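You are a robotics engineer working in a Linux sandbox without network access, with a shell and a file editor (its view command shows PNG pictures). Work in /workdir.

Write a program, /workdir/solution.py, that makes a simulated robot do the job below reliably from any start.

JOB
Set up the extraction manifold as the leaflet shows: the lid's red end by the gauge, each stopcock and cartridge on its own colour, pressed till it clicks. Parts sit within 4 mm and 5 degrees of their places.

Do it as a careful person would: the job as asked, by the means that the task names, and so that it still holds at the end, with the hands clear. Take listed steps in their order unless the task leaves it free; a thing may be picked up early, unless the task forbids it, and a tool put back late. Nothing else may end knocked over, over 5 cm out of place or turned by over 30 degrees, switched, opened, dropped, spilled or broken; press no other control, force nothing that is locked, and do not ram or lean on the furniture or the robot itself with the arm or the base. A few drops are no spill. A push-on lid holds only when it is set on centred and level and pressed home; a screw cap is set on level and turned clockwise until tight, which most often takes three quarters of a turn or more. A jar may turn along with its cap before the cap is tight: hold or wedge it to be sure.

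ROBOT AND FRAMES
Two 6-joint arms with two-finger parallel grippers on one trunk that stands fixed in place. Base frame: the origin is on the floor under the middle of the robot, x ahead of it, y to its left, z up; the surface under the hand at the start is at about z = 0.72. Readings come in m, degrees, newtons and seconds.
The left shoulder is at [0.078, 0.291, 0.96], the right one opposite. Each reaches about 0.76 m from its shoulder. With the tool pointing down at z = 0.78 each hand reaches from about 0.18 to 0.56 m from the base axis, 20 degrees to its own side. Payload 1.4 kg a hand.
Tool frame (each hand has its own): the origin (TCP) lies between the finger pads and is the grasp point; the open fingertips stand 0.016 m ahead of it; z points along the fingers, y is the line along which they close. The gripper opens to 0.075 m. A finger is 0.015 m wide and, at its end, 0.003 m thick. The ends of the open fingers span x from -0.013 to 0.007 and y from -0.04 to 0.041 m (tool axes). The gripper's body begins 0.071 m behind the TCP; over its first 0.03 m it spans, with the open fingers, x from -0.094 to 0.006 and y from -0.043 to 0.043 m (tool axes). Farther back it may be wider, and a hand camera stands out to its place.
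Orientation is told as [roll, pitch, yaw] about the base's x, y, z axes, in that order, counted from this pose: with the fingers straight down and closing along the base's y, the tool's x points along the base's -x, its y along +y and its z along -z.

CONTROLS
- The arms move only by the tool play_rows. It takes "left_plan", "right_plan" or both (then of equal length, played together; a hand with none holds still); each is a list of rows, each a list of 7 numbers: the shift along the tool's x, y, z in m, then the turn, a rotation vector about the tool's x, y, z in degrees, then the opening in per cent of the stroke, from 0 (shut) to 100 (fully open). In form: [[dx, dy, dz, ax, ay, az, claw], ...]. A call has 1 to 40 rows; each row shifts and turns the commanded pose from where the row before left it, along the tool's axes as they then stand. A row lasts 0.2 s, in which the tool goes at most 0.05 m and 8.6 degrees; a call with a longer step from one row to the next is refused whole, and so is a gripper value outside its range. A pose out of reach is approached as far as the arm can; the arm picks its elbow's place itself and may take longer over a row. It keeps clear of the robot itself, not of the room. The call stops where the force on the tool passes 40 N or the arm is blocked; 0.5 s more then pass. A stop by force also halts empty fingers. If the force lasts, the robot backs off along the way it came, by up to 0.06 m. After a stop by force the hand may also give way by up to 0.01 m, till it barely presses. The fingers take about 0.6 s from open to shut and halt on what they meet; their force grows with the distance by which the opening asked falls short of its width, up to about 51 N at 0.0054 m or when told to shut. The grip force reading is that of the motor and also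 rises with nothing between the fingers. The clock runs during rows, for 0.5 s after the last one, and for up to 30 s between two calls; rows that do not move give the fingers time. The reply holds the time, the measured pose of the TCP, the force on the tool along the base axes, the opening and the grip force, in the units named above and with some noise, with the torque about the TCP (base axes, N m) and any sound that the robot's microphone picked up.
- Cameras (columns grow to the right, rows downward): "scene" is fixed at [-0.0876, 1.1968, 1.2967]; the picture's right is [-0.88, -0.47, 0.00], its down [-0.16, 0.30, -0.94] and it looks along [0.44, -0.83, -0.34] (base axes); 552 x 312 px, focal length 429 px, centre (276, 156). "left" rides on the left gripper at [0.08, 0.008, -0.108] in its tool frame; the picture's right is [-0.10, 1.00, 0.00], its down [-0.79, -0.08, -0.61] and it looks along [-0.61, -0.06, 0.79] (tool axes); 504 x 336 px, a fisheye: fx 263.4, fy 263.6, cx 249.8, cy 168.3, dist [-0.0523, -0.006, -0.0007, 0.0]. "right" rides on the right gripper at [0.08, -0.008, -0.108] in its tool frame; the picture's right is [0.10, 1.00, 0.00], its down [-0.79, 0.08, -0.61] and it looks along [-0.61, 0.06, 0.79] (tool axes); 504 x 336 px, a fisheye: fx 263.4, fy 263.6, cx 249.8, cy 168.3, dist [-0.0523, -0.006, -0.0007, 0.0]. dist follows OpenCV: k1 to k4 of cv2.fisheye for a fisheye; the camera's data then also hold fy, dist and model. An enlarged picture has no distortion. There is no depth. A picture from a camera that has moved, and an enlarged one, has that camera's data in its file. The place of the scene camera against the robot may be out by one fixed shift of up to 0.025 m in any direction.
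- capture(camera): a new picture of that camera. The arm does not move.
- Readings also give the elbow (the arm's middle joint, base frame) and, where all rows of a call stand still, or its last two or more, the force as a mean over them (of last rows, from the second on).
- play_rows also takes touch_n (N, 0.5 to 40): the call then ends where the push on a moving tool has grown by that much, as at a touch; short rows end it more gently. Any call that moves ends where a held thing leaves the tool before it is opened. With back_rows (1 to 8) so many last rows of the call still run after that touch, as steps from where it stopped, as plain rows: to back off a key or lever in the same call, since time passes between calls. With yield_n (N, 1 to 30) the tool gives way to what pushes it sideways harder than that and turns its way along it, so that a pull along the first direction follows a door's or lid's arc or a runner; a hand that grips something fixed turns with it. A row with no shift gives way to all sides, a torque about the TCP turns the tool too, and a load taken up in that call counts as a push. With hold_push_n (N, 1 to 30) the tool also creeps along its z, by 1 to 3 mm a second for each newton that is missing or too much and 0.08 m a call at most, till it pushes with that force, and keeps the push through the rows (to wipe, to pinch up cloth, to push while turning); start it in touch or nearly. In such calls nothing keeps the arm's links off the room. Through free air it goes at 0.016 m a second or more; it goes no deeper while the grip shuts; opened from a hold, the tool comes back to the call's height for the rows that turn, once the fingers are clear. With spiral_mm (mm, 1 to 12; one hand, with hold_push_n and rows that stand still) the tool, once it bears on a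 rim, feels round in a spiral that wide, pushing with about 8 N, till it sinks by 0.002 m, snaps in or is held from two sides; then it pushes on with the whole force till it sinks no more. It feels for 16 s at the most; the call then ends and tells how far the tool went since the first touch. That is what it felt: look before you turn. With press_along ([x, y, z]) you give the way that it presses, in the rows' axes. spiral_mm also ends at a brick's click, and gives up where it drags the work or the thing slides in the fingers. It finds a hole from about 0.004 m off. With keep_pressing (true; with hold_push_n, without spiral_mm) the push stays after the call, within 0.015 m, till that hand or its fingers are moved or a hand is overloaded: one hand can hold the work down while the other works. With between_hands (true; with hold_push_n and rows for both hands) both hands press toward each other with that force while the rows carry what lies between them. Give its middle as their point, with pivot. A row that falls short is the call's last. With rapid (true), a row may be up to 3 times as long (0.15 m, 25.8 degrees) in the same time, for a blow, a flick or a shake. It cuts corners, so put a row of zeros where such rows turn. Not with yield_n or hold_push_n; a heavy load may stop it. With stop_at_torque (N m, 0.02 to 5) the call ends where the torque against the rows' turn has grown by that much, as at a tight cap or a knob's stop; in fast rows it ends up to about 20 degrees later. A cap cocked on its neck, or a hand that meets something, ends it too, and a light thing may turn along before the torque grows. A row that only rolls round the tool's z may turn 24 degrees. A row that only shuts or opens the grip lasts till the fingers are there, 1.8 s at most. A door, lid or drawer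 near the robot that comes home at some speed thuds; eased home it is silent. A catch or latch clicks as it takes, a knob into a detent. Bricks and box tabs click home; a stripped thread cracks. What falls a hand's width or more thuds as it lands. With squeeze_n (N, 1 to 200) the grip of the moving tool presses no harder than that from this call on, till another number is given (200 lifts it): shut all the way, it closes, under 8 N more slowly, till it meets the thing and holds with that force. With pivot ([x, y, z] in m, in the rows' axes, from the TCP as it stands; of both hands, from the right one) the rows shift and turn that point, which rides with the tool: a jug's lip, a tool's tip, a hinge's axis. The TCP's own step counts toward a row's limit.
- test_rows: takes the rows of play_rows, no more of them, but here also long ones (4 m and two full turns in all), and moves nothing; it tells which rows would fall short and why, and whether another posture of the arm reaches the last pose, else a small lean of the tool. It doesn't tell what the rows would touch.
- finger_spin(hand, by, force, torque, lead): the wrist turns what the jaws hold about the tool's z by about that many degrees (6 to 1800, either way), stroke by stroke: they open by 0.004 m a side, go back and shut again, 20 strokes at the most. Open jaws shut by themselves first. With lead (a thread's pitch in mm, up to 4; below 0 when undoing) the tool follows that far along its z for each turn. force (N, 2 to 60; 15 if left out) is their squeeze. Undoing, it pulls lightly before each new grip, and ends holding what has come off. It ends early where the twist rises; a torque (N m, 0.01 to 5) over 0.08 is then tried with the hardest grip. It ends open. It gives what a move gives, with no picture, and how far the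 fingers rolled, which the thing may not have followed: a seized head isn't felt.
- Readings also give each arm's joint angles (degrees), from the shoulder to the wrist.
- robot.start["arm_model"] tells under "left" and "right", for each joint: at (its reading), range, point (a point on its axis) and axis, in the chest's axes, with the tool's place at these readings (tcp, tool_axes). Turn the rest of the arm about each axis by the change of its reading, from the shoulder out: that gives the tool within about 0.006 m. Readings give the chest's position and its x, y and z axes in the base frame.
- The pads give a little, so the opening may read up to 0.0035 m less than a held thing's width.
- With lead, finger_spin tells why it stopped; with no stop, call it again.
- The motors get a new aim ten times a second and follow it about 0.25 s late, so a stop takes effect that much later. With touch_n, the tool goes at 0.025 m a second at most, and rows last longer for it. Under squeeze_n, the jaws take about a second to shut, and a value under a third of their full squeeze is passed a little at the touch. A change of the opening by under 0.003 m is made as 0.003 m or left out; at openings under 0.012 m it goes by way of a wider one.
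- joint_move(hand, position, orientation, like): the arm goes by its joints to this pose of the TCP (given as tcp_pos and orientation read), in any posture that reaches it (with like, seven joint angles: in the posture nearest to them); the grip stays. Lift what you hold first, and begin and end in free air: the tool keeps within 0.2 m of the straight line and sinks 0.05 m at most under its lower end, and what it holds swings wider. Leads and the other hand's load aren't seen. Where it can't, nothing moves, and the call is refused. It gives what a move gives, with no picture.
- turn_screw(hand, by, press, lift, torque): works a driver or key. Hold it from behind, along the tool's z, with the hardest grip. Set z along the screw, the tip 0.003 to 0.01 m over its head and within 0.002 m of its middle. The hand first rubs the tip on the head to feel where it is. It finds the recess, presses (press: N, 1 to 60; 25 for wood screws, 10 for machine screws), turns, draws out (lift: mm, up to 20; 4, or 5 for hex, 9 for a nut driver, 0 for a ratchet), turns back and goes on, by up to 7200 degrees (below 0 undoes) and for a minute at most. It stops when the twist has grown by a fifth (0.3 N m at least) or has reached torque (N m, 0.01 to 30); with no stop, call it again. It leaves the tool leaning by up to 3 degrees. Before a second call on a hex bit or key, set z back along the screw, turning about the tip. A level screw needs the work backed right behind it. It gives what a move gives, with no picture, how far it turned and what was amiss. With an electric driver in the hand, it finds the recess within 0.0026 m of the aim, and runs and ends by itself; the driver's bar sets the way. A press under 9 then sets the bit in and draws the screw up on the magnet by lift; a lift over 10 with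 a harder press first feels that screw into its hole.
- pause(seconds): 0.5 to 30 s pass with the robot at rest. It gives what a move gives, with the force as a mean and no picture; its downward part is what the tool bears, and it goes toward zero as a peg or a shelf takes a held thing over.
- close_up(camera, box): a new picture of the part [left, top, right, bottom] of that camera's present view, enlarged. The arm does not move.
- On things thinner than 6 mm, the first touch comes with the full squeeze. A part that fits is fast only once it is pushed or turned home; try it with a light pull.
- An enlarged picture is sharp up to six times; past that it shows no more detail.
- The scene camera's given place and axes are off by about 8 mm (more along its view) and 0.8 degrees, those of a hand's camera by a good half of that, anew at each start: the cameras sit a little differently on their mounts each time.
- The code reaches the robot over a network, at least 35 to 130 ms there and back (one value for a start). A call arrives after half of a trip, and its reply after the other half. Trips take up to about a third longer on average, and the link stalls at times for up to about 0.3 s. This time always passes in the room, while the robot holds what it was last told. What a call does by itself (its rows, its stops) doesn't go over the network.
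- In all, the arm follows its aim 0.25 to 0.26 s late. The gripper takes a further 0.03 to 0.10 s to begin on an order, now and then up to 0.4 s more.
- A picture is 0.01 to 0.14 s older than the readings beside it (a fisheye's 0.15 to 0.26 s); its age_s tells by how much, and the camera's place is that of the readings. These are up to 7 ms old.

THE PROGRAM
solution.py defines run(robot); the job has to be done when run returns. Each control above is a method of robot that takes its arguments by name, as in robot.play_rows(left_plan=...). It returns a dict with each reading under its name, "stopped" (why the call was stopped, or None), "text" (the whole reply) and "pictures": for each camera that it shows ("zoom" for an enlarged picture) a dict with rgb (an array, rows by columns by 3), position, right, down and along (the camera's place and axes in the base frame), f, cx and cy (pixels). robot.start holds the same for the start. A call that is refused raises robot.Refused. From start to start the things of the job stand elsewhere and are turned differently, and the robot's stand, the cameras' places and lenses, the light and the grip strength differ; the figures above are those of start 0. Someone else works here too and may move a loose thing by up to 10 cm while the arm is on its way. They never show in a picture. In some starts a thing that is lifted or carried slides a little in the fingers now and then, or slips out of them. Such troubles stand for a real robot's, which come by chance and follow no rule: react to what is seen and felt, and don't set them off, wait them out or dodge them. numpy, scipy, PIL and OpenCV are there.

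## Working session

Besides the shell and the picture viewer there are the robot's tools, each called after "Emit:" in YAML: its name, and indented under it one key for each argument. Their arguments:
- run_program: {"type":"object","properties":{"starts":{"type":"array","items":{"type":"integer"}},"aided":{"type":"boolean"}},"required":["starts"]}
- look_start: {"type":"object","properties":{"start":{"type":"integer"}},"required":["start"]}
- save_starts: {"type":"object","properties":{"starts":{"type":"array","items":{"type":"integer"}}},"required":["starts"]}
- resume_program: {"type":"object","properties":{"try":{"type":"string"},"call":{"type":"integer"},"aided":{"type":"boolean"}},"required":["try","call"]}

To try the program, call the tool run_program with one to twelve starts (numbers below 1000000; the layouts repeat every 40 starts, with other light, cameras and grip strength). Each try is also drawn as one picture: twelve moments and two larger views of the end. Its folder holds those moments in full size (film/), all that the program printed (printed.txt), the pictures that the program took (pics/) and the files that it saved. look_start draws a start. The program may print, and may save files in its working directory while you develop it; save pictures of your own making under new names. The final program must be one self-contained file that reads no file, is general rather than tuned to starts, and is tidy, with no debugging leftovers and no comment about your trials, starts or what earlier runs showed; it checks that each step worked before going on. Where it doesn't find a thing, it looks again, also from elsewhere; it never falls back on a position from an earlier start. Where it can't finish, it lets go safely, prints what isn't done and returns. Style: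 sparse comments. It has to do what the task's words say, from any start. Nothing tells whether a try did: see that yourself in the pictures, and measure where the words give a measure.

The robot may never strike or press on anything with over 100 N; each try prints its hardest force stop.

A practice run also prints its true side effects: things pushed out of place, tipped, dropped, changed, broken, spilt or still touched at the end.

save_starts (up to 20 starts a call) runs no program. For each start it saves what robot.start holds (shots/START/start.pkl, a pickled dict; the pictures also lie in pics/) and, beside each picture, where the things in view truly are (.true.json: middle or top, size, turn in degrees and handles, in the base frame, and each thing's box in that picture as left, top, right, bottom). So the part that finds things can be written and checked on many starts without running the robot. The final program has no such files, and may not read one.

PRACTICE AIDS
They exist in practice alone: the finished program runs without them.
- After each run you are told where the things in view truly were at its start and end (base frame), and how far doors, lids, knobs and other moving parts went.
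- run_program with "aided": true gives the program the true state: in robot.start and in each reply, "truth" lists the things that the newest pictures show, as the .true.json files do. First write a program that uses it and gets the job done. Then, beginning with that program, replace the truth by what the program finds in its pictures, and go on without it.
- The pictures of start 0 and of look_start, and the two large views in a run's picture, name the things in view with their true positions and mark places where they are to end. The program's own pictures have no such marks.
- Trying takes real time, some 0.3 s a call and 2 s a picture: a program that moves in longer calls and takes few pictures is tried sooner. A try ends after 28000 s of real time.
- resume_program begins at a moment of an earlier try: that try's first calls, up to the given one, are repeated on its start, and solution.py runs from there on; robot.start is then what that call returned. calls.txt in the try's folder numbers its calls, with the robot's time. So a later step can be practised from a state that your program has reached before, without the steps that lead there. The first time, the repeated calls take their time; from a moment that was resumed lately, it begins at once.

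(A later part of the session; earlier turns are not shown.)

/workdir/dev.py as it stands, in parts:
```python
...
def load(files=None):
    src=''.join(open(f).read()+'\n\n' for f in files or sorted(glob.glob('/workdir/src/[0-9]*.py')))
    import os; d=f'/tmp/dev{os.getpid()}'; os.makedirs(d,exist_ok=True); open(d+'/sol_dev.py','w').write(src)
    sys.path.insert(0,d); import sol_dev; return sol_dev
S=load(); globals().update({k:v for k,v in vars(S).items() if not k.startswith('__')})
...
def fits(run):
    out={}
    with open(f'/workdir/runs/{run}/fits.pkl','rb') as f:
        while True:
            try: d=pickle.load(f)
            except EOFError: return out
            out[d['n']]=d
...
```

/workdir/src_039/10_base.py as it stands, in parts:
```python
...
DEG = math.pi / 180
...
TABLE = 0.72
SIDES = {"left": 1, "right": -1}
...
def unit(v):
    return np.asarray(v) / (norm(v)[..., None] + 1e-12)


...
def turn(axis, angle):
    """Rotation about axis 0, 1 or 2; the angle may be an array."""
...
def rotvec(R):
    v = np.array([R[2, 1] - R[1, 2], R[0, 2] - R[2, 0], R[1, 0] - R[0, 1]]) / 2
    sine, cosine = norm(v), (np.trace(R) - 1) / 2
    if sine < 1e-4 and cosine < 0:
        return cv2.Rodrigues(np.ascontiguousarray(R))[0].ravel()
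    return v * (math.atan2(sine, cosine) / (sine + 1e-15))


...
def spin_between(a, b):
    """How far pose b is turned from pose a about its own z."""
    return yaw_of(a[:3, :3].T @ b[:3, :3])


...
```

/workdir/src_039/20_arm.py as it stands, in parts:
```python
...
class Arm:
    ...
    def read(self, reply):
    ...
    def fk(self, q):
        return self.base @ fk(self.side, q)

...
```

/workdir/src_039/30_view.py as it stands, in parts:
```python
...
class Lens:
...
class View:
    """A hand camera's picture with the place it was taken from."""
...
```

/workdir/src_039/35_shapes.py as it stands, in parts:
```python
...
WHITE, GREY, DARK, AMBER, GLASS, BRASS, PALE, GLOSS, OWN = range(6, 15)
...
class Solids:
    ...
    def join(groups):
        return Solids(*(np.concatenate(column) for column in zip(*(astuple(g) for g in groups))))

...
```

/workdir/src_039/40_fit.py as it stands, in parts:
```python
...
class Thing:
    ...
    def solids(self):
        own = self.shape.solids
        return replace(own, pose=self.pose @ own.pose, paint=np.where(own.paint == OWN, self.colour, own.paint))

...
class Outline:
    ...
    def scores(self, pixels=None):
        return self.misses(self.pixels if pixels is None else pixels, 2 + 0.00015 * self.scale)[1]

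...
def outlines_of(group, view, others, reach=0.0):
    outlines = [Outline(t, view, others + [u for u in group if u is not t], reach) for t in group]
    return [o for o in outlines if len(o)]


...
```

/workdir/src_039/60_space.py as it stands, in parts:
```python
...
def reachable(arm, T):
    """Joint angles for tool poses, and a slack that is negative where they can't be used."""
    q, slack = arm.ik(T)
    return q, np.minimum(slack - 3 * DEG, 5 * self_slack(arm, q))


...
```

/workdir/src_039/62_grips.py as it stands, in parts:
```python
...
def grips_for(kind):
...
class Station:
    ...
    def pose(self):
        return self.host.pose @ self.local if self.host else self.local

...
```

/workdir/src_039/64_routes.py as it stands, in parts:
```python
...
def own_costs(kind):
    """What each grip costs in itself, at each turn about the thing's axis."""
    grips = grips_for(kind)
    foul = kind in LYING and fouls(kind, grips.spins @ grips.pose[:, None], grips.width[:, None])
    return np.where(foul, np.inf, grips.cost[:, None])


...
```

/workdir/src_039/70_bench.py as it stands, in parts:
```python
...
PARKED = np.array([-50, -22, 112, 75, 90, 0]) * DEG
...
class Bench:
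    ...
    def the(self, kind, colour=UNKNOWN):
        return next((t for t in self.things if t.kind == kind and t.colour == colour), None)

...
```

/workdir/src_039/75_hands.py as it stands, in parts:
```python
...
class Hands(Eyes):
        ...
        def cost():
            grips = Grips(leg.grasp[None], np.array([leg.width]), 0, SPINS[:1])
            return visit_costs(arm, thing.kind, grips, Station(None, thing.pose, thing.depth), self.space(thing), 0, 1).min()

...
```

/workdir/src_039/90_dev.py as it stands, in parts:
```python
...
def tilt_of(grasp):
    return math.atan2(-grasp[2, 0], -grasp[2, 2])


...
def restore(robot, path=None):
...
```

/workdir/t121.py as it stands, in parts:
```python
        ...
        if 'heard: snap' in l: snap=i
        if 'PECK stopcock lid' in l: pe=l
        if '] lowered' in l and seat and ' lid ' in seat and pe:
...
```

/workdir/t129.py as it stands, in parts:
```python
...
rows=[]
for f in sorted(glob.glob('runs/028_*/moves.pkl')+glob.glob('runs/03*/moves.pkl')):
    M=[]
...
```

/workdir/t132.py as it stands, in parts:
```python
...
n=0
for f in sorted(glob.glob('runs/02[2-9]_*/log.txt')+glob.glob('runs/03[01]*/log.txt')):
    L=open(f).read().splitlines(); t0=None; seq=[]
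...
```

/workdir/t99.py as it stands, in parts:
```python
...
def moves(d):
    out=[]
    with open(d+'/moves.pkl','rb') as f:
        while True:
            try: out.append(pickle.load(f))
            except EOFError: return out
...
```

View /workdir/v/a.png

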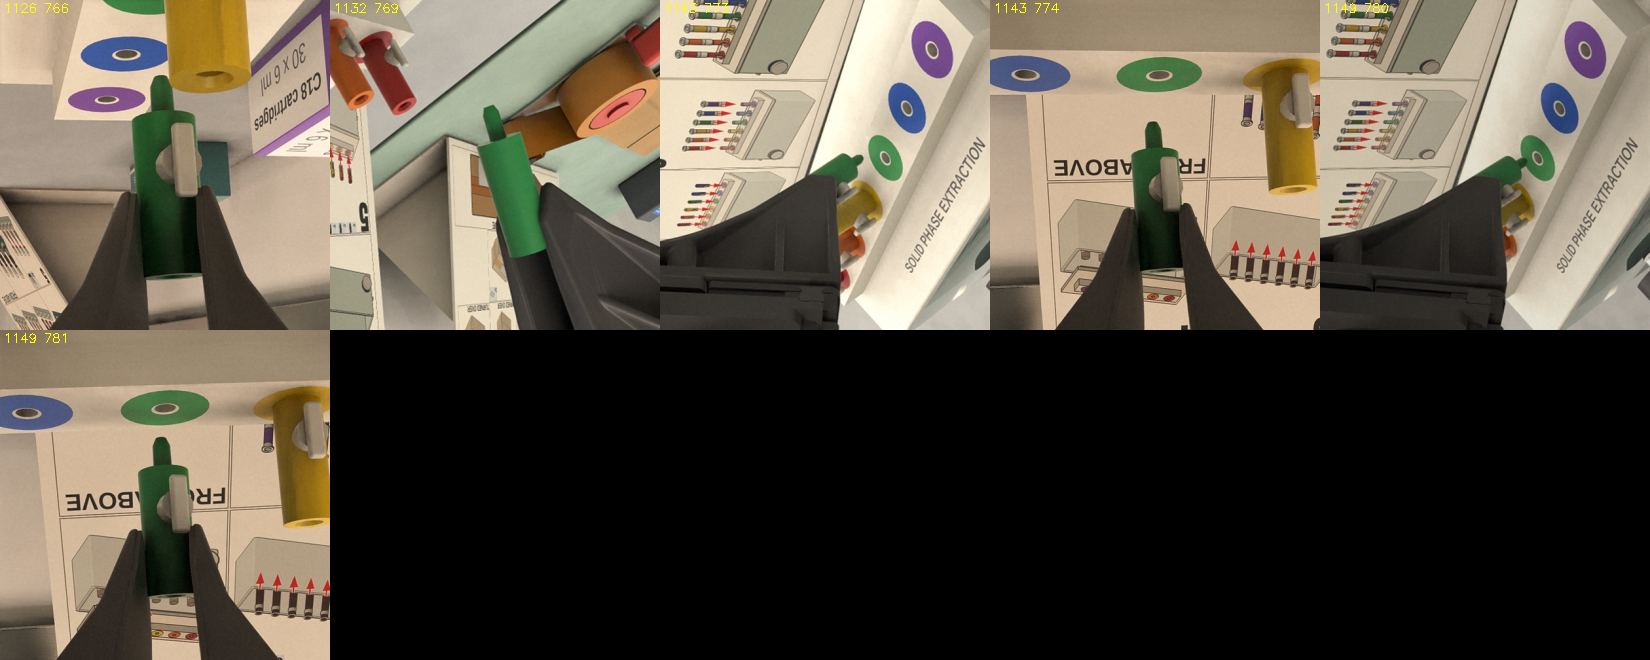

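View /workdir/v/b.png

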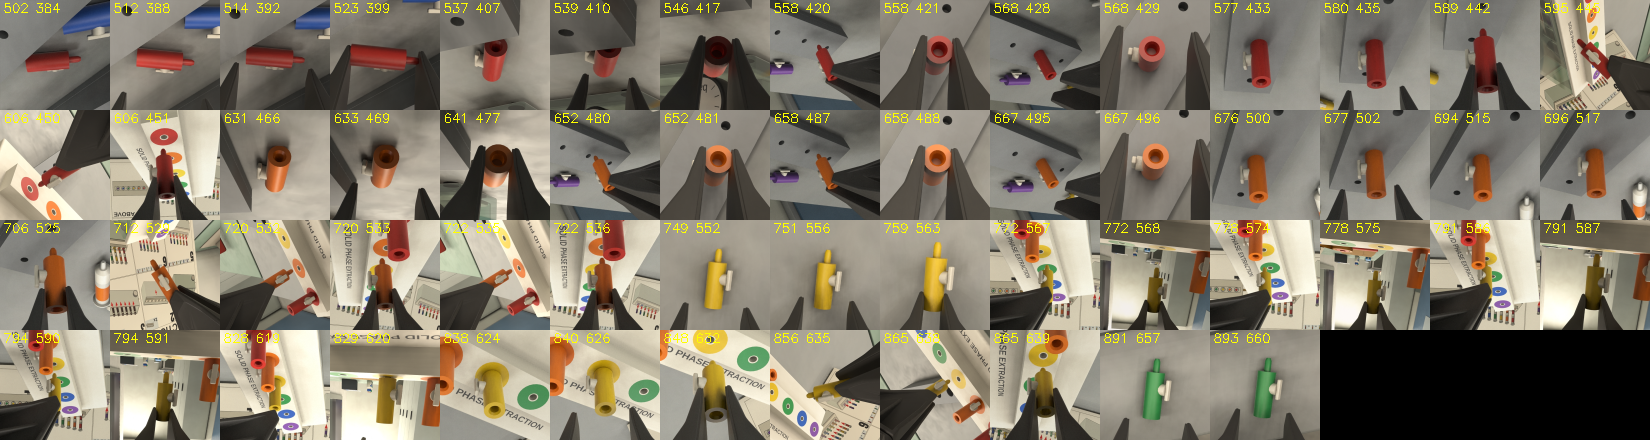

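```bash
cd /workdir && sed -n 1,130p src/30_view.py; cat src/60_space.py | sed -n 95,181p; cat runs/039_start97/pics/781_zoom.json; cat build.py dev.py | head -60; grep -n "def spin_between" -A6 src/*.py
```

```text
# ---------------------------------------------------------------- the cameras

OFFSET_SPREAD = np.array([1.2, 0.5, 0.7, 1.8, 1.6, 2.2]) * DEG
MOUNT_SPREAD = np.array([0.003] * 3 + [0.45 * DEG] * 3)
WOBBLE = np.array([0.1, 0.06, 0.06, 0.08, 0.08, 0.12]) * DEG
OPEN_TIPS = np.array([[0.0028, -0.04, 0.015], [0.0038, 0.04, 0.015]])


def picture_pose(picture):
    u, _, vt = np.linalg.svd(np.array([picture["right"], picture["down"], picture["along"]]).T)
    return pose(u @ vt, picture["position"])


def sample(image, pixels, how=cv2.INTER_LINEAR):
    """The image at these pixels; zero outside."""
    shape = pixels.shape[:-1]
    count = math.prod(shape)
    grid = np.full((count // 1024 + 1, 1024, 2), -9, np.float32)
    grid.reshape(-1, 2)[:count] = np.clip(pixels.reshape(-1, 2), -9, 2000)
    return cv2.remap(image, grid, None, how).reshape((-1,) + image.shape[2:])[:count].reshape(shape + image.shape[2:])


class Lens:
    def __init__(self, picture):
        self.f = np.array([picture["f"], picture.get("fy", picture["f"])])
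        self.centre = np.array([picture["cx"], picture["cy"]]) - 0.5
        self.dist = picture["dist"] if picture.get("model") == "fisheye" else None
        self.size = np.array(picture["rgb"].shape[1::-1])

    def _stretch(self, angle):
        a = angle * angle
        return 1 + a * (self.dist[0] + a * (self.dist[1] + a * (self.dist[2] + a * self.dist[3])))

    def project(self, X):
        if self.dist is None:
            return self.centre + self.f * X[..., :2] / np.maximum(X[..., 2:], 1e-6)
        r = np.hypot(X[..., 0], X[..., 1]) + 1e-12
        angle = np.minimum(np.arctan2(r, X[..., 2]), 1.6)
        return self.centre + self.f * X[..., :2] * (angle * self._stretch(angle) / r)[..., None]

    def rays(self, pixels):
        xy = (np.asarray(pixels) - self.centre) / self.f
        if self.dist is None:
            return unit(np.concatenate([xy, np.ones_like(xy[..., :1])], -1))
        angle = r = np.minimum(norm(xy)[..., None], 1.3) + 1e-12
        for _ in range(8):
            angle = r / self._stretch(angle)
        return unit(np.concatenate([xy * np.sin(angle) / r, np.cos(angle)], -1))

    def slope(self, X):
        """How the pixels move with the points."""
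        here = self.project(X)
        return np.stack([(self.project(X + 1e-6 * axis) - here) / 1e-6 for axis in np.eye(3)], -1)


def hand_mask(lens, mount, gap):
    """Where a hand's camera sees past its gripper."""
    mask = np.ones(lens.size[::-1], np.uint8)
    if lens.dist is not None:
        mask[:] = 0
        cv2.circle(mask, lens.centre.round().astype(int), int(0.94 * lens.f[0]), 1, -1)
    blocks = [[(x, s * (gap / 2 + y), z) for x, z, thick in FINGER for y in (-0.0004, thick + 0.0015)] for s in (1, -1)]
    blocks.append([(x, y, z) for x in (-0.094, 0.008) for y in (-0.066, 0.066) for z in (-0.052, -0.08)])
    for corners in map(np.array, blocks):
        t = np.linspace(0, 0.5, 4)[:, None, None, None]
        points = (corners * t + corners[:, None] * (1 - t)).reshape(-1, 3)
        pixels = np.clip(lens.project(apply(inv(mount), points)), -5000, 5000)
        cv2.fillConvexPoly(mask, cv2.convexHull(pixels.round().astype(np.int32)), 0)
    return cv2.erode(mask, np.ones((5, 5)), borderValue=0)


class View:
    """A hand camera's picture with the place it was taken from."""

    def __init__(self, picture, arm, other_arm=(np.zeros((0, 3)), np.zeros(0))):
        self.rgb, self.lens, self.arm, self.other_arm = picture["rgb"], Lens(picture), arm, other_arm
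        self.motor, self.way, self.gap = arm.motor, arm.way, arm.gap
        self.place()

    def place(self, nudge=0.0):
        self.q = self.motor + self.arm.wind(self.motor, self.way) + nudge
        self.pose = self.arm.fk(self.q) @ self.arm.mount

    @property
    def eye(self):
        return self.pose[:3, 3]

    def moved(self, change):
        view = copy(self)
        view.pose, view.mask, view.balanced = change @ self.pose, self.mask, self.balanced
        return view

    @cached_property
    def mask(self):
        return hand_mask(self.lens, self.arm.mount, self.gap)

    @cached_property
    def balanced(self):
        """The picture with the bench at about 1 in each channel."""
        rgb = self.rgb.astype(np.float32) / self.arm.cast
        thin = rgb[::4, ::4][self.mask[::4, ::4] > 0]
        plain = thin[np.ptp(thin, axis=1) < 0.12 * thin.max(1)].mean(1)
        return rgb / np.float32(np.clip(np.median(np.r_[plain, 160]), 120, 200))

    def local(self, points):
        return (np.asarray(points) - self.eye) @ self.pose[:3, :3]

    def project(self, points):
        return self.lens.project(self.local(points))

    def rays(self, pixels):
        return self.lens.rays(pixels) @ self.pose[:3, :3].T

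    def sees(self, pixels):
        return sample(self.mask, pixels, cv2.INTER_NEAREST) > 0


def fingertips(views):
    """The pixels of the open fingertips, which stay dark whatever passes behind them."""
    bright = np.sort([v.rgb.max(2) for v in views], 0)[-3].astype(np.float32)
    tips = []
    for u, v in views[0].lens.project(apply(inv(views[0].arm.mount), OPEN_TIPS)).round().astype(int):
        patch = cv2.resize(bright[v - 30:v + 30, u - 30:u + 30], None, fx=4, fy=4, interpolation=cv2.INTER_CUBIC)
        dark = patch < np.percentile(patch, [3, 60]).mean()
        _, labels, stats, _ = cv2.connectedComponentsWithStats(dark.astype(np.uint8))
        top = np.argwhere(labels == 1 + stats[1:, 4].argmax())[:480, ::-1]
        tips.append((top.mean(0) + 0.5) / 4 - 30.5 + (u, v))
    return np.array(tips)



    def room(self, centres, radii, overhang):
        """The clearance of a thing at rest, which also has to stay on the bench."""
        return np.minimum(self.clearance(centres, radii, 0.035), self.footing(centres) + overhang)

    def clearance(self, centres, radii, cap=0.02):
        """For each set of spheres, the least distance to a solid, up to the cap."""
        P = centres.reshape(-1, 3).astype(np.float32)
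        r = np.tile(radii, len(centres)).astype(np.float32)
        low, high = (P - r[:, None] - cap).T.copy(), (P + r[:, None] + cap).T.copy()
        gaps = np.full(len(P), cap, np.float32)
        for T, size, rounded in zip(self.solids.pose, self.solids.size, self.solids.round):
            size = np.array([size[:2].max(), size[:2].max(), size[2]]) if rounded else size
            least, most = T[:3, 3] - abs(T[:3, :3]) @ size, T[:3, 3] + abs(T[:3, :3]) @ size
            beside = (low[0] < most[0]) & (high[0] > least[0]) & (low[1] < most[1]) & (high[1] > least[1])
            near = np.flatnonzero(beside & (low[2] < most[2]))
            if len(near):
                local = (P[near] - T[:3, 3]) @ T[:3, :3]
                out = np.c_[norm(local[:, :2]), abs(local[:, 2])] - size[1:] if rounded else abs(local) - size
                gaps[near] = np.minimum(gaps[near], norm(np.maximum(out, 0)) + np.minimum(out.max(1), 0) - r[near])
        return gaps.reshape(centres.shape[:2]).min(1)


def headroom(centres, radii):
    return (centres[..., 2] - radii).min(-1) - TABLE


def raised(arm, q):
    """This posture, and others that hold the hand higher."""
    T = arm.fk(q)
    inward = unit((shoulder(arm.side) - T[:3, 3]) * (1, 1, 0))
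    shifts = np.array([h * (EZ + r * inward) for h in (0.03, 0.06, 0.1, 0.15, 0.2) for r in (0, 0.7)])
    above, slack = reachable(arm, shifted(T, shifts))
    swung = q - np.outer((7, 14, 22, 32), (0, DEG, 0, 0, 0, 0))
    return np.r_[[q], above[(slack > 0) & (abs(above - q).max(1) < 1)], swung]


def span(a, b):
    """Roughly the farthest that any part of the arm goes between two postures."""
    return norm((b - a) * (0.55, 0.5, 0.4, 0.25, 0.2, 0.15))


def clear_path(arm, start, goal, space, gap, load):
    """Postures to pass on the way to the goal, clear of what is known and above what may have been moved."""
    def measure(q):
        centres, radii = arm_spheres(arm, q, gap, load)
        height = headroom(centres, radii)
        return np.minimum(space.clearance(centres, radii, 0.03), height), height, arm.fk(q)[:, :3, 3]

    def shortfall(a, b):
        q = np.linspace(a, b, int(span(a, b) / 0.02) + 2)
        room, height, tcp = measure(q)
        away = tcp[:, None] - end_tcp
        wanted = np.minimum((end_room - 0.003 + 0.15 * norm(away)).min(1), 0.025)
        high = np.minimum((end_height - 0.01 + 1.5 * np.maximum(norm(away[..., :2]) - 0.04, 0)).min(1), 0.135)
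        return max((wanted - room).max(), 0.1 * (high - height).max(), -self_slack(arm, q).min(), 0)

    end_room, end_height, end_tcp = measure(np.array([start, goal]))
    ups = [(q, shortfall(start, q)) for q in raised(arm, start)]
    downs = [(q, shortfall(goal, q)) for q in raised(arm, goal)]
    ways = sorted(((span(start, a) + span(a, b) + span(b, goal) + 100 * max(up, down), a, b, max(up, down))
                   for (a, up), (b, down) in product(ups, downs)), key=lambda way: way[0])
    least, path = 0.012, None
    for _, a, b, short in ways:
        if short < least:
            short = max(short, shortfall(a, b))
            if short < least:
                least, path = short - 0.001, [a, b, goal]
    return path


def vantages(arm, point):
    """Postures from which the hand's camera sees a point well clear of the fingers, and the camera's places."""
    azimuth, elevation, roll, away = np.array(list(product(
        np.arange(0, 360, 15) * DEG, np.array([15, 25, 35, 50, 65, 80]) * DEG, np.arange(0, 360, 30) * DEG,
        (0.2, 0.27, 0.35, 0.45)))).T
    R = turn(2, azimuth) @ turn(1, math.pi / 2 + elevation) @ turn(2, roll)
    eyes = point - away[:, None] * R[:, :, 2]
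    q, slack = reachable(arm, pose(R @ turn(0, -17 * DEG), eyes) @ inv(arm.mount))
    return q[slack > 0], eyes[slack > 0]


def in_sight(eyes, point, centres, radii):
    """Whether the lines from the eyes to the point pass all these spheres."""
    way = eyes - point
    t = np.clip((centres - point) @ way.T / (way ** 2).sum(1), 0, 1)
    return (norm(point + t[..., None] * way - centres[:, None]) > radii[:, None]).all(0)
{"position": [0.4081, 0.0234, 0.9294], "right": [-0.2018, 0.9737, 0.1056], "down": [0.164, -0.0728, 0.9838], "along": [0.9656, 0.2158, -0.145], "f": 916.7, "cx": 273.0, "cy": 378.1, "age_s": 0.186}import sys,glob,re
files=sorted(glob.glob('/workdir/src/[0-8]*.py'))
src='\n\n'.join(open(f).read().rstrip('\n')+'\n' for f in files)
if sys.argv[1]=='final':
    src=re.sub(r'(?m)^\s*note(_\w+)?\(.*\)\n','',src)
else:
    src+='\n\n'+open('/workdir/src/90_dev.py').read()+'\n\n'+open(f'/workdir/exp/{sys.argv[1]}.py').read()
compile(src,'solution.py','exec'); open('/workdir/solution.py','w').write(src); print(len(src.splitlines()),'lines')
import sys,glob,pickle,types,time,json
import numpy as np
np.set_printoptions(precision=3,suppress=True,linewidth=200)
def load(files=None):
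    src=''.join(open(f).read()+'\n\n' for f in files or sorted(glob.glob('/workdir/src/[0-9]*.py')))
    import os; d=f'/tmp/dev{os.getpid()}'; os.makedirs(d,exist_ok=True); open(d+'/sol_dev.py','w').write(src)
    sys.path.insert(0,d); import sol_dev; return sol_dev
S=load(); globals().update({k:v for k,v in vars(S).items() if not k.startswith('__')})
from mont import mont
def survey(s,run='009'):
    log,start=pickle.load(open(f'/workdir/runs/{run}_start{s}/survey.pkl','rb'))
    robot=types.SimpleNamespace(start=start)
    A={sd:Arm(robot,sd) for sd in SIDES}
    V=[View(start['pictures'][sd],A[sd]) for sd in SIDES]
    for l in log:
        a=A[l['side']]; a.motor,a.way,a.gap=l['motor'],l['way'],l['gap']; V.append(View(l['pic'],a))
    return A,V
def show(ims,name,cols=2,scale=1.0): mont([np.ascontiguousarray(i[...,::-1]) if i.ndim==3 else cv2.cvtColor(i,cv2.COLOR_GRAY2BGR) for i in ims],f'/workdir/v/{name}.png',cols,scale)
def calibrated(s,run='009',extra=None):
    A,V=survey(s,run)
    Z=[]
    if extra:
        for l in pickle.load(open(f'/workdir/runs/{extra}_start{s}/log.pkl','rb')):
            a=A[l['side']]; a.read(l['r']); a.way=np.sign(l['qc']-a.motor)*0.7
            Z+=[View(z,a) for z in l['zooms']]; 
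            V.append(View(l['pic'],a)); V[-1].zooms=Z[len(Z)-len(l['zooms']):]
    pts=calibrate(list(A.values()),V)
    for v in V:
        for z in getattr(v,'zooms',[]): z.place(v.q-v.motor-v.arm.wind(v.motor,v.way))
    for a in A.values(): a.cast=bench_cast([v for v in V if v.arm is a])
    return (A,V,pts,Z) if extra else (A,V,pts)
def draw(view,things,others=(),scale=1,crop=None,reach=.002):
    im=cv2.resize(view.rgb,None,fx=scale,fy=scale,interpolation=cv2.INTER_CUBIC); allp=[]
    m=cv2.resize(view.mask,None,fx=scale,fy=scale,interpolation=cv2.INTER_NEAREST); cv2.drawContours(im,cv2.findContours(m,1,1)[0],-1,(0,120,255),1)
    for o in outlines_of(list(things),view,list(others),reach):
        allp.append(o.pixels)
        for p,s in zip(o.pixels,o.scores()):
            cv2.circle(im,np.round(((p+.5)*scale-.5)*8).astype(int),6,(0,255,255) if s>.3 else (255,0,255),-1,cv2.LINE_AA,3)
    if crop:
        if not allp: return None
        p=np.concatenate(allp)*scale; c=(p.min(0)+p.max(0))/2
        im=cv2.getRectSubPix(im,(crop,crop),tuple(np.round(c)))
    return im
def ortho(v,T,w,h,res):
    X,Y=np.meshgrid(np.arange(-w,w,res),np.arange(h,-h,-res)); return sample(v.rgb,v.project(apply(T,np.stack([X,Y,0*X],-1))))
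def bench(s,fresh=False):
    import os
    f=f'/workdir/cache/bench{s}.pkl'; os.makedirs('/workdir/cache',exist_ok=True)
    A,V=survey(s); B=Bench.__new__(Bench); B.robot=None; B.arms=list(A.values()); B.things=[]; B.posts=[]; B.arms[0].other,B.arms[1].other=B.arms[::-1]
    if fresh or not os.path.exists(f):
        B.interpret(V); pickle.dump((B.things,B.posts,[(a.offset,a.mount,a.base,a.cast) for a in B.arms]),open(f,'wb'))
    B.things,B.posts,ar=pickle.load(open(f,'rb'))
src/10_base.py:120:def spin_between(a, b):
src/10_base.py-121-    """How far pose b is turned from pose a about its own z."""
src/10_base.py-122-    return yaw_of(a[:3, :3].T @ b[:3, :3])
src/10_base.py-123-
src/10_base.py-124-
src/10_base.py-125-def heading(angle):
src/10_base.py-126-    return np.array([math.cos(angle), math.sin(angle), 0.0])
```

```bash
cd /workdir && ls runs/031_start57/cp_* | head -30 | tr '\n' ' '; cat > t150.py <<'E'
from dev import *
import itertools
S.note=lambda *a:None
cps=sorted(glob.glob('runs/034_start60/cp_*.pkl'),key=lambda f:float(f.split('cp_')[1][:-4]))
job=restore(None,cps[8])
for a in job.arms: a.motor=PARKED.copy(); a.gap=.013
job.arms[0].other,job.arms[1].other=job.arms[::-1]
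thing=job.the('stopcock',0)
G=grips_for('stopcock')
def poses(side,az,el,xs,ys,zs):
    x,y,z,a,e,r=np.array(list(product(xs,ys,zs,np.array(az)*DEG,np.array(el)*DEG,np.arange(0,360,15)*DEG))).T
    R=turn(2,-side*a)@turn(1,-e)@turn(0,r)@turn(2,math.pi/2)
    return pose(R,np.c_[x,side*y,TABLE+z])
own=own_costs('stopcock')
for arm in job.arms[:1]:
    side=SIDES[arm.side]
    A=poses(side,[70,100,130],[20,45],(.38,.46),(0,.12),[.25]); B=poses(side,[40,70,100,130,160],[-5,20,45,70],(.38,.46),(0,.12),[.25])
    for g in range(len(G.pose)):
        if G.cost[g]>1.5 or G.width[g]!=.013: continue
        sa=sb=''
        for f in range(0,48,2):
            if not np.isfinite(own[g,f]): sa+=' '; sb+=' '; continue
            gr=G.spins[f]@G.pose[g]
            sa+='#' if (reachable(arm,A@gr)[1]>3*DEG).any() else '.'
            sb+='#' if (reachable(arm,B@gr)[1]>3*DEG).any() else '.'
        print(f"{tilt_of(G.pose[g])/DEG:5.0f} {G.cost[g]:.1f} |{sa}| |{sb}|")
E
python3 t150.py | uniq
```

```text
runs/031_start57/cp_1023.5.pkl runs/031_start57/cp_112.6.pkl runs/031_start57/cp_1124.9.pkl runs/031_start57/cp_1213.0.pkl runs/031_start57/cp_1300.9.pkl runs/031_start57/cp_1352.8.pkl runs/031_start57/cp_1395.3.pkl runs/031_start57/cp_1461.6.pkl runs/031_start57/cp_1622.0.pkl runs/031_start57/cp_164.8.pkl runs/031_start57/cp_210.9.pkl runs/031_start57/cp_261.6.pkl runs/031_start57/cp_309.4.pkl runs/031_start57/cp_363.6.pkl runs/031_start57/cp_417.7.pkl runs/031_start57/cp_510.6.pkl runs/031_start57/cp_56.6.pkl runs/031_start57/cp_632.5.pkl runs/031_start57/cp_719.2.pkl runs/031_start57/cp_816.7.pkl runs/031_start57/cp_899.0.pkl  -120 0.6 |    #####        ###    | |    #####        ###    |
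 -120 0.6 |   #######       ###    | |   #######       ###    |
 -105 0.6 |    #####        ###    | |    #####        ###    |
 -105 0.6 |    ##.##        ###    | |    #####        ###    |
 -105 0.6 |   ###.###       ###    | |   #######       ###    |
 -105 0.7 | #####.#####     ###    | | ###########     ###    |
  -90 0.6 |    #...#        ###    | |    #####        ###    |
  -90 0.6 |  ###...###      ###    | |  #########      ###    |
  -90 0.9 |#####...#####    ###    | |#############    ###    |
  -75 0.6 |   ###.###       ###    | |   #######       ###    |
  -75 0.8 |######.###..#    ###    | |#############    ###    |
  -60 0.6 |   ###...#       ###    | |   #######       ###    |
  -60 0.8 | #####...#..     ###    | | ###########     ###    |
  -60 1.1 |######...#..############| |########################|
  -50 0.6 |  ####.###.      ###    | |  #########      ###    |
  -50 0.8 |######.###..#    ###    | |#############    ###    |
  -42 0.5 |  ########.      ###    | |  #########      ###    |
  -42 0.8 |##########..#    ###    | |#############    ###    |
  -30 0.3 |   #######       ###    | |   #######       ###    |
  -30 0.7 |##########..##  #####  #| |##############  #####  #|
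  -15 0.1 |    #####        ###    | |    #####        ###    |
  -15 0.5 |########################| |########################|
   -0 0.0 |     ###        #####   | |     ###        #####   |
   -0 0.3 |##########.#############| |########################|
   15 0.0 |     ###        #####   | |     ###        #####   |
   15 0.3 |########################| |########################|
   30 0.0 |     ###       #######  | |     ###       #######  |
   30 0.4 |##  #####  #############| |##  #####  #############|
   45 0.0 |     ###      ######### | |     ###      ######### |
   45 0.4 |#   #####   ############| |#   #####   ############|
   55 0.1 |     ###      ######### | |     ###      ######### |
   55 0.4 |    #####    ###########| |    #####    ###########|
   62 0.2 |     ###       #######  | |     ###       #######  |
   62 0.4 |   #######    ######### | |   #######    ######### |
   62 0.7 |########################| |########################|
   70 0.3 |     ###       #######  | |     ###       #######  |
   70 0.3 |   #######    ######### | |   #######    ######### |
   70 0.5 |########################| |########################|
   80 0.5 |     ###        ##.##   | |     ###        #####   |
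   80 0.5 |   #######     ###.###  | |   #######     #######  |
   80 0.7 |##################.#####| |########################|
   90 0.6 |     ###        #..##   | |     ###        #####   |
   90 0.8 |#################..#####| |########################|
  105 0.6 |     ###        #..##   | |     ###        #####   |
  105 0.6 |     ###      ###..#### | |     ###      ######### |
  105 0.8 |##   ###   ######..#####| |##   ###   #############|
  120 0.6 |     ###        #..##   | |     ###        #####   |
  120 0.6 |     ###      .##..#### | |     ###      ######### |
  120 0.9 |#    ###    ##.##..#####| |#    ###    ############|
  132 0.8 |     ###        ##.##   | |     ###        #####   |
  132 0.8 |     ###      .###.#### | |     ###      ######### |
  132 0.9 |     ###     ..###.#####| |     ###     ###########|
```

```bash
cd /workdir && cat > t151.py <<'E'
from dev import *
def entries(f):
    with open(f,'rb') as h:
        while True:
            try: yield pickle.load(h)
            except EOFError: return
def view_of(d):
    v=View.__new__(View); v.rgb=cv2.imdecode(d['png'],1); v.lens=Lens.__new__(Lens); v.lens.__dict__.update(d['lens'])
    v.arm=types.SimpleNamespace(mount=d['mount'],cast=d['cast'],side=d['side']); v.other_arm=d['other_arm']; v.gap=d['gap']; v.pose=d['pose']; return v
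def handle(t,v):
    o=outlines_of([t],v,[],.002)
    if not o: return 0,0
    o=o[0]; m=(t.solids.paint==PALE)[o.k]; return m.sum(), o.scores()[m].sum()
for f in sorted(glob.glob('runs/03[48]_*/fits.pkl')):
    E=list(entries(f))
    for i,e in enumerate(E):
        if e['label']=='show':
            h=E[i-1]; out=f"{f[5:-9]:13s} {e['t']:5.0f}"
            for x in h,e:
                t0,t=Thing(**x['thing'][0]),Thing(**x['found'][0]); v=view_of(x['views'][0])
                n,s=handle(t,v)
                out+=f" | {x['label']} face {unit(t.centre-v.eye)@t.pose[:3,1]:5.2f} n {n:3d} s {s:5.1f} q {x['q'][0]:.2f} d {spin_between(t0.pose,t.pose)/DEG:6.1f}"
            # sights that follow
            for x in E[i+1:i+2]:
                if x['label']=='sight':
                    t0,t=Thing(**x['thing'][0]),Thing(**x['found'][0])
                    out+=f" | sight d {spin_between(t0.pose,t.pose)/DEG:6.1f}"
                    for d in x['views']:
                        v=view_of(d); out+=f" s {handle(t,v)[1]:5.1f}"
            print(out)
E
python3 t151.py
```

```text
034_start128    745 | hold face -0.69 n  14 s  10.3 q 0.58 d   -1.3 | show face  0.93 n  80 s  47.0 q 0.66 d   -1.9 | sight d    2.6 s  23.2 s   6.5
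034_start128    841 | hold face -0.80 n   7 s   4.8 q 0.56 d    0.4 | show face  0.83 n  80 s  51.3 q 0.73 d   -1.1 | sight d    0.8 s  20.8 s   3.2
034_start128    906 | hold face -0.20 n  34 s  27.5 q 0.83 d    2.8 | show face  0.92 n  78 s  58.3 q 0.74 d    1.1 | sight d   -2.7 s   0.0 s  16.0
034_start128   1014 | hold face  0.08 n  80 s  55.9 q 0.76 d    0.7 | show face  0.90 n  56 s  43.7 q 0.65 d  -23.8 | sight d   23.7 s   0.0 s  43.7
034_start128   1110 | hold face  0.08 n  75 s  62.5 q 0.87 d   -0.3 | show face  0.65 n  63 s  51.1 q 0.70 d  -15.7 | sight d   14.9 s   0.0 s  35.5
034_start128   1233 | hold face -0.14 n  34 s  24.3 q 0.59 d   -5.9 | show face  0.99 n  87 s  57.8 q 0.74 d    0.7 | sight d   -1.2 s   0.0 s  16.9
034_start199    948 | hold face  0.94 n 100 s  51.3 q 0.63 d   16.7 | show face  0.98 n  52 s  32.6 q 0.71 d   -0.4 | sight d    0.3 s  14.3 s  33.1
034_start199   1079 | hold face  0.91 n  98 s  56.5 q 0.58 d    0.2 | show face  0.99 n  57 s  38.5 q 0.70 d    2.2 | sight d   -0.7 s  18.4 s  38.4
034_start199   1228 | hold face -0.29 n  57 s  46.5 q 0.84 d    4.4 | show face  0.99 n  87 s  45.1 q 0.73 d   -1.9
034_start199   1267 | hold face -0.03 n  60 s  22.6 q 0.64 d   -2.4 | show face  0.85 n  79 s  53.3 q 0.75 d  -23.3 | sight d    0.1 s  40.0 s  30.5
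034_start199   1367 | hold face  0.08 n  78 s  71.9 q 0.87 d    4.9 | show face  0.99 n  80 s  50.4 q 0.76 d   -1.8 | sight d    0.4 s  45.5 s  50.9
034_start199   1431 | hold face -0.11 n  58 s  47.9 q 0.76 d  -10.2 | show face  0.90 n  73 s  49.7 q 0.66 d   -1.3
034_start199   1511 | hold face  0.08 n  79 s  69.5 q 0.83 d    0.1 | show face  0.98 n  78 s  54.0 q 0.76 d   -2.1 | sight d    0.4 s  48.2 s  46.0
034_start199   1694 | hold face  0.73 n  98 s  69.5 q 0.74 d   -1.2 | show face  0.89 n  58 s  37.4 q 0.70 d    0.4 | sight d   -2.7 s  24.4 s  50.0
034_start59     548 | hold face -0.24 n  32 s  22.5 q 0.67 d    1.5 | show face  0.95 n  82 s  51.8 q 0.67 d   -2.2 | sight d   -0.1 s   5.7 s  12.5
034_start59     659 | hold face -0.49 n   0 s   0.0 q 0.41 d    2.0 | show face  0.48 n  40 s  24.5 q 0.56 d    2.5 | sight d    1.4 s   9.0 s   0.0
034_start59     752 | hold face -0.53 n   6 s   4.0 q 0.79 d   -2.9 | show face  0.99 n  93 s  50.0 q 0.68 d    0.8 | sight d   -0.9 s  25.5 s   3.2
034_start59     876 | hold face -0.69 n   5 s   2.0 q 0.55 d    1.0 | show face  0.95 n  77 s  56.8 q 0.72 d   -2.8 | sight d    0.4 s  22.3 s   1.6
034_start59     980 | hold face -0.58 n  14 s  11.5 q 0.61 d    1.0 | show face  1.00 n  91 s  59.8 q 0.77 d   -1.7 | sight d    1.5 s  11.0 s   6.7
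034_start59    1051 | hold face -0.54 n  22 s   9.8 q 0.82 d    3.9 | show face  0.99 n  88 s  52.0 q 0.74 d  -10.4 | sight d   -0.7 s  28.8 s  16.7
034_start60     581 | hold face -0.42 n  18 s  11.5 q 0.65 d   -1.3 | show face  0.99 n  93 s  53.1 q 0.73 d    1.5 | sight d   -1.0 s   7.2 s   7.5
034_start60     683 | hold face -0.85 n   0 s   0.0 q 0.40 d   -0.7 | show face  0.94 n  79 s  46.1 q 0.66 d    0.9 | sight d    1.3 s   1.0 s   0.0
034_start60     740 | hold face -0.84 n   0 s   0.0 q 0.39 d    2.9 | show face  0.92 n  79 s  44.0 q 0.62 d   17.2 | sight d   -1.1 s   2.9 s   0.0
034_start60     855 | hold face -0.66 n   3 s   1.3 q 0.45 d    7.3 | show face  1.00 n 106 s  68.9 q 0.76 d   -9.6 | sight d    1.2 s   4.0 s   0.0
034_start60     921 | hold face  0.94 n  89 s  48.8 q 0.43 d   -0.6 | show face  0.99 n  60 s  34.8 q 0.51 d   -1.1 | sight d    1.1 s   4.3 s  38.9
034_start60     993 | hold face  0.68 n  76 s  35.7 q 0.35 d    0.7 | show face  0.98 n 106 s  61.7 q 0.61 d    2.7 | sight d    2.0 s   0.5 s  36.5
034_start60    1137 | hold face  0.49 n  86 s  54.0 q 0.52 d    1.6 | show face  1.00 n 127 s  71.7 q 0.61 d   -1.7 | sight d    0.4 s   1.3 s  41.8
034_start63     569 | hold face -0.59 n   0 s   0.0 q 0.68 d    2.5 | show face  0.94 n  77 s  55.6 q 0.77 d   13.6 | sight d    0.1 s  37.2 s   0.0
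034_start63     707 | hold face -0.49 n   0 s   0.0 q 0.47 d    1.7 | show face  0.91 n  57 s  38.0 q 0.75 d  -39.7 | sight d   -0.5 s  26.6 s   0.0
034_start63     799 | hold face  0.49 n  72 s  50.6 q 0.41 d   -1.5 | show face  0.99 n  84 s  48.7 q 0.66 d    1.9 | sight d   -2.2 s  25.6 s  33.4
034_start63     971 | hold face -0.50 n   0 s   0.0 q 0.48 d    1.3 | show face  0.81 n  60 s  41.9 q 0.77 d   30.4 | sight d    1.8 s  25.9 s   0.0
034_start63    1088 | hold face -0.49 n   0 s   0.0 q 0.63 d   -0.1 | show face  0.84 n  75 s  55.5 q 0.76 d    5.7 | sight d    2.5 s  29.5 s   0.0
034_start63    1238 | hold face -0.86 n   0 s   0.0 q 0.76 d    2.7 | show face  0.97 n  50 s  35.1 q 0.76 d  -18.9 | sight d    0.8 s  29.0 s   0.0
034_start64     610 | hold face  0.70 n  98 s  62.4 q 0.49 d    0.6 | show face  0.97 n 100 s  65.7 q 0.72 d    1.4 | sight d   -0.5 s  33.5 s  44.8
034_start64     713 | hold face  0.70 n 103 s  62.5 q 0.46 d    1.2 | show face  0.99 n  83 s  47.6 q 0.69 d   -0.1 | sight d   -0.9 s  43.3 s  48.2
034_start64     812 | hold face  0.81 n  93 s  55.5 q 0.47 d   -1.1 | show face  0.99 n  62 s  43.8 q 0.79 d    2.5 | sight d   -0.1 s  20.7 s  35.4
034_start64     917 | hold face  0.84 n  89 s  54.8 q 0.48 d   -0.6 | show face  0.94 n  96 s  55.7 q 0.56 d    1.9 | sight d   -0.9 s  37.1 s  37.7
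034_start64     982 | hold face  0.87 n 106 s  59.7 q 0.51 d    0.6 | show face  0.99 n  64 s  43.7 q 0.74 d    1.2 | sight d   -1.3 s  24.8 s  44.3
034_start64    1050 | hold face  0.09 n  79 s  56.6 q 0.83 d    0.8 | show face  0.86 n  68 s  49.4 q 0.72 d  -17.7 | sight d    0.5 s  59.2 s  29.0
034_start65     635 | hold face  0.83 n  98 s  58.3 q 0.53 d    1.3 | show face  0.98 n 123 s  73.5 q 0.73 d   -0.2 | sight d   -0.8 s  29.7 s  42.6
034_start65     754 | hold face  0.84 n 101 s  58.8 q 0.53 d    0.2 | show face  0.98 n 122 s  70.0 q 0.72 d    0.6 | sight d    0.1 s  16.3 s  50.0
034_start65     834 | hold face  0.13 n  80 s  59.7 q 0.75 d   -0.8 | show face  0.98 n  82 s  50.4 q 0.74 d  -10.2 | sight d    0.1 s  41.0 s  59.5
034_start65     978 | hold face  0.74 n 100 s  59.1 q 0.66 d   -0.2 | show face  0.84 n  60 s  45.3 q 0.75 d    1.4 | sight d    0.6 s  24.6 s  43.0
034_start65    1117 | hold face  0.92 n  95 s  65.9 q 0.64 d    2.3 | show face  0.99 n  68 s  45.6 q 0.77 d    1.1 | sight d   -1.5 s  15.0 s  45.1
034_start65    1180 | hold face  0.09 n  79 s  66.4 q 0.86 d    2.9 | show face  0.98 n  80 s  54.3 q 0.74 d   -7.2 | sight d    0.5 s  45.5 s  37.9
034_start66     505 | hold face  0.47 n  74 s  52.5 q 0.56 d   -0.5 | show face  0.92 n  76 s  50.7 q 0.75 d    1.2 | sight d   -1.2 s  24.2 s  40.8
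034_start66     614 | hold face -0.37 n  24 s  19.1 q 0.69 d    0.8 | show face  1.00 n  89 s  50.7 q 0.62 d   -0.0 | sight d   -0.3 s  37.1 s  11.4
034_start66     708 | hold face  0.65 n  89 s  59.6 q 0.54 d   -0.2 | show face  0.94 n  61 s  44.0 q 0.63 d    0.8 | sight d   -0.7 s  38.5 s  47.3
034_start66     768 | hold face  0.65 n  86 s  56.0 q 0.50 d    1.3 | show face  0.99 n  99 s  63.1 q 0.62 d   -1.0 | sight d   -0.4 s  36.9 s  46.6
034_start66     920 | hold face  0.82 n  88 s  62.0 q 0.64 d   -6.2 | show face  0.98 n  70 s  51.6 q 0.71 d    0.1 | sight d   -1.0 s  26.7 s  43.1
034_start66    1046 | hold face  0.79 n  96 s  73.1 q 0.61 d   -8.0 | show face  0.98 n  81 s  59.1 q 0.69 d    0.5 | sight d   -0.7 s  27.2 s  50.4
034_start67     570 | hold face -0.62 n  12 s   5.0 q 0.45 d   -8.5 | show face  0.87 n  81 s  49.7 q 0.65 d    8.9 | sight d    3.2 s   0.0 s   6.9
034_start67     672 | hold face  0.82 n  96 s  51.2 q 0.53 d    0.1 | show face  0.99 n  69 s  45.4 q 0.74 d    1.8 | sight d   -0.8 s   3.7 s  43.0
034_start67     773 | hold face  0.67 n  89 s  53.6 q 0.49 d    0.1 | show face  0.99 n 106 s  61.7 q 0.66 d    0.3 | sight d    0.7 s   6.8 s  44.3
034_start67     880 | hold face -0.47 n  15 s   9.1 q 0.38 d    1.3 | show face  0.99 n  90 s  47.7 q 0.67 d   -0.4 | sight d   -0.5 s   0.0 s   8.3
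034_start67     995 | hold face  0.69 n  94 s  54.9 q 0.42 d    1.4 | show face  0.98 n 100 s  68.6 q 0.64 d   -1.0 | sight d    1.8 s   6.2 s  45.7
034_start67    1094 | hold face  0.70 n  85 s  48.9 q 0.40 d    5.8 | show face  0.98 n 100 s  57.8 q 0.60 d   -0.3 | sight d    0.4 s   4.7 s  40.9
034_start70     639 | hold face  0.85 n  88 s  49.5 q 0.49 d    1.1 | show face  0.98 n 123 s  69.0 q 0.66 d    0.5 | sight d   -0.4 s  26.7 s  39.6
034_start70     822 | hold face  0.84 n  84 s  41.4 q 0.47 d    3.4 | show face  0.98 n 120 s  60.7 q 0.66 d    0.3 | sight d   -0.3 s   7.0 s  34.8
034_start70     941 | hold face  0.83 n  96 s  53.9 q 0.44 d   -0.9 | show face  0.98 n  96 s  59.4 q 0.70 d    1.5 | sight d    0.1 s  14.0 s  41.5
034_start70    1069 | hold face  0.86 n  90 s  51.4 q 0.45 d    1.0 | show face  0.98 n 122 s  61.6 q 0.52 d    0.4 | sight d    0.6 s  16.9 s  36.0
034_start70    1188 | hold face  0.84 n  91 s  54.8 q 0.48 d    7.2 | show face  0.98 n 124 s  69.8 q 0.58 d    0.0 | sight d    0.1 s  37.2 s  37.9
034_start70    1353 | hold face  0.88 n 108 s  75.8 q 0.62 d    0.5 | show face  0.98 n  63 s  45.8 q 0.66 d   -2.3 | sight d    2.3 s  24.9 s  49.6
034_start70    1506 | hold face  0.91 n 134 s  72.4 q 0.51 d    0.6 | show face  0.98 n  81 s  46.0 q 0.64 d    0.5 | sight d   -0.2 s  13.8 s  52.5
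034_start71     620 | hold face  0.87 n  96 s  58.3 q 0.54 d    0.3 | show face  0.98 n 101 s  62.3 q 0.71 d    0.2 | sight d   -0.2 s   3.9 s  48.3
034_start71     790 | hold face -0.59 n  14 s   6.5 q 0.48 d    1.4 | show face  0.95 n  63 s  47.4 q 0.73 d   -2.3 | sight d    0.5 s   1.7 s   4.7
034_start71     905 | hold face  0.52 n  74 s  50.1 q 0.65 d    0.6 | show face  0.99 n  99 s  66.1 q 0.75 d    0.8 | sight d    0.6 s   0.1 s  35.4
034_start71    1012 | hold face  0.49 n  84 s  57.1 q 0.49 d    1.7 | show face  0.99 n  88 s  55.7 q 0.76 d    1.0 | sight d   -1.2 s   0.0 s  40.6
034_start82     493 | hold face  0.88 n 108 s  58.1 q 0.50 d   -2.3 | show face  0.98 n  73 s  41.7 q 0.62 d    1.1 | sight d   -0.2 s   3.4 s  45.9
034_start82     594 | hold face  0.83 n  88 s  55.6 q 0.57 d    0.0 | show face  0.98 n  76 s  43.1 q 0.62 d    0.6 | sight d    0.8 s   3.4 s  46.1
034_start82     707 | hold face  0.70 n  91 s  49.6 q 0.45 d    0.9 | show face  1.00 n  72 s  48.5 q 0.74 d   -0.3 | sight d    0.6 s   8.2 s  41.8
034_start82     812 | hold face  0.69 n  87 s  47.1 q 0.37 d    0.8 | show face  1.00 n  74 s  45.1 q 0.67 d   -1.1 | sight d    1.7 s   6.8 s  46.1
034_start82     862 | hold face  0.55 n  99 s  71.3 q 0.70 d    0.1 | show face  0.97 n 100 s  60.7 q 0.67 d   -0.3 | sight d   -0.5 s   4.5 s  47.1
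034_start82     999 | hold face -0.82 n   0 s   0.0 q 0.46 d    4.7 | show face  0.92 n  76 s  54.6 q 0.78 d   -4.3 | sight d    1.1 s  38.0 s   0.0
```

```bash
cd /workdir && cat > t152.py <<'E'
from dev import *
import re
def entries(f):
    with open(f,'rb') as h:
        while True:
            try: yield pickle.load(h)
            except EOFError: return
for d in sorted(glob.glob('runs/034_*')+glob.glob('runs/031_*')):
    M=list(entries(d+'/moves.pkl')); L=open(d+'/log.txt').read().splitlines()
    for i,l in enumerate(L):
        if 'SAYS heard: snap' in l:
            t=float(l[1:l.index(']')])
            pk=[x for x in L[:i+2] if 'PECK' in x][-1]
            if 'stopcock lid' not in pk: continue
            aimed=[x for x in L[:i] if '] aimed' in x][-1]
            k=max(j for j,m in enumerate(M) if m['t']<t+.5 and m['held']=='stopcock' and m.get('who') in('press',))
            j=k
            while M[j].get('who')=='press': j-=1
            s=M[k]['side']; R0=fk(s,M[j-1]['motor'])[:3,:3]
            ys=[rotvec(fk(s,m['motor'])[:3,:3]@R0.T)[2]/DEG for m in M[j:k+1]]
            ya=float(aimed.rstrip(']').split()[-1].strip('[]'))
            print(f"{d[5:]:13s} {t:5.0f} {s:5s} aim {-ya:5.1f} tot {ys[-1]-ya:5.1f} |",' '.join(f'{y:5.1f}' for y in ys),M[k]['stopped'] or '')
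E
python3 t152.py > v/yaw.txt; awk '{print $7}' v/yaw.txt | python3 -c "
import sys,numpy as np
v=np.abs([float(x) for x in sys.stdin]); print(len(v),np.percentile(v,[50,75,90,95,99,100]))"; awk '$7>2.5 || $7<-2.5' v/yaw.txt | cut -c1-130
```

```text
144 [  0.3     0.5     0.6     0.7    74.613 121.6  ]
031_start54     739 left  aim  -0.2 tot 121.6 | 121.2 121.1 121.5 121.6 121.7 121.8 
034_start59     674 left  aim  -0.9 tot -62.7 | -62.8 -62.8 -61.7 -61.3 -61.8 
034_start67    1012 left  aim  -0.5 tot -83.6 | -83.5 -83.6 -83.2 -82.9 -83.1 
```

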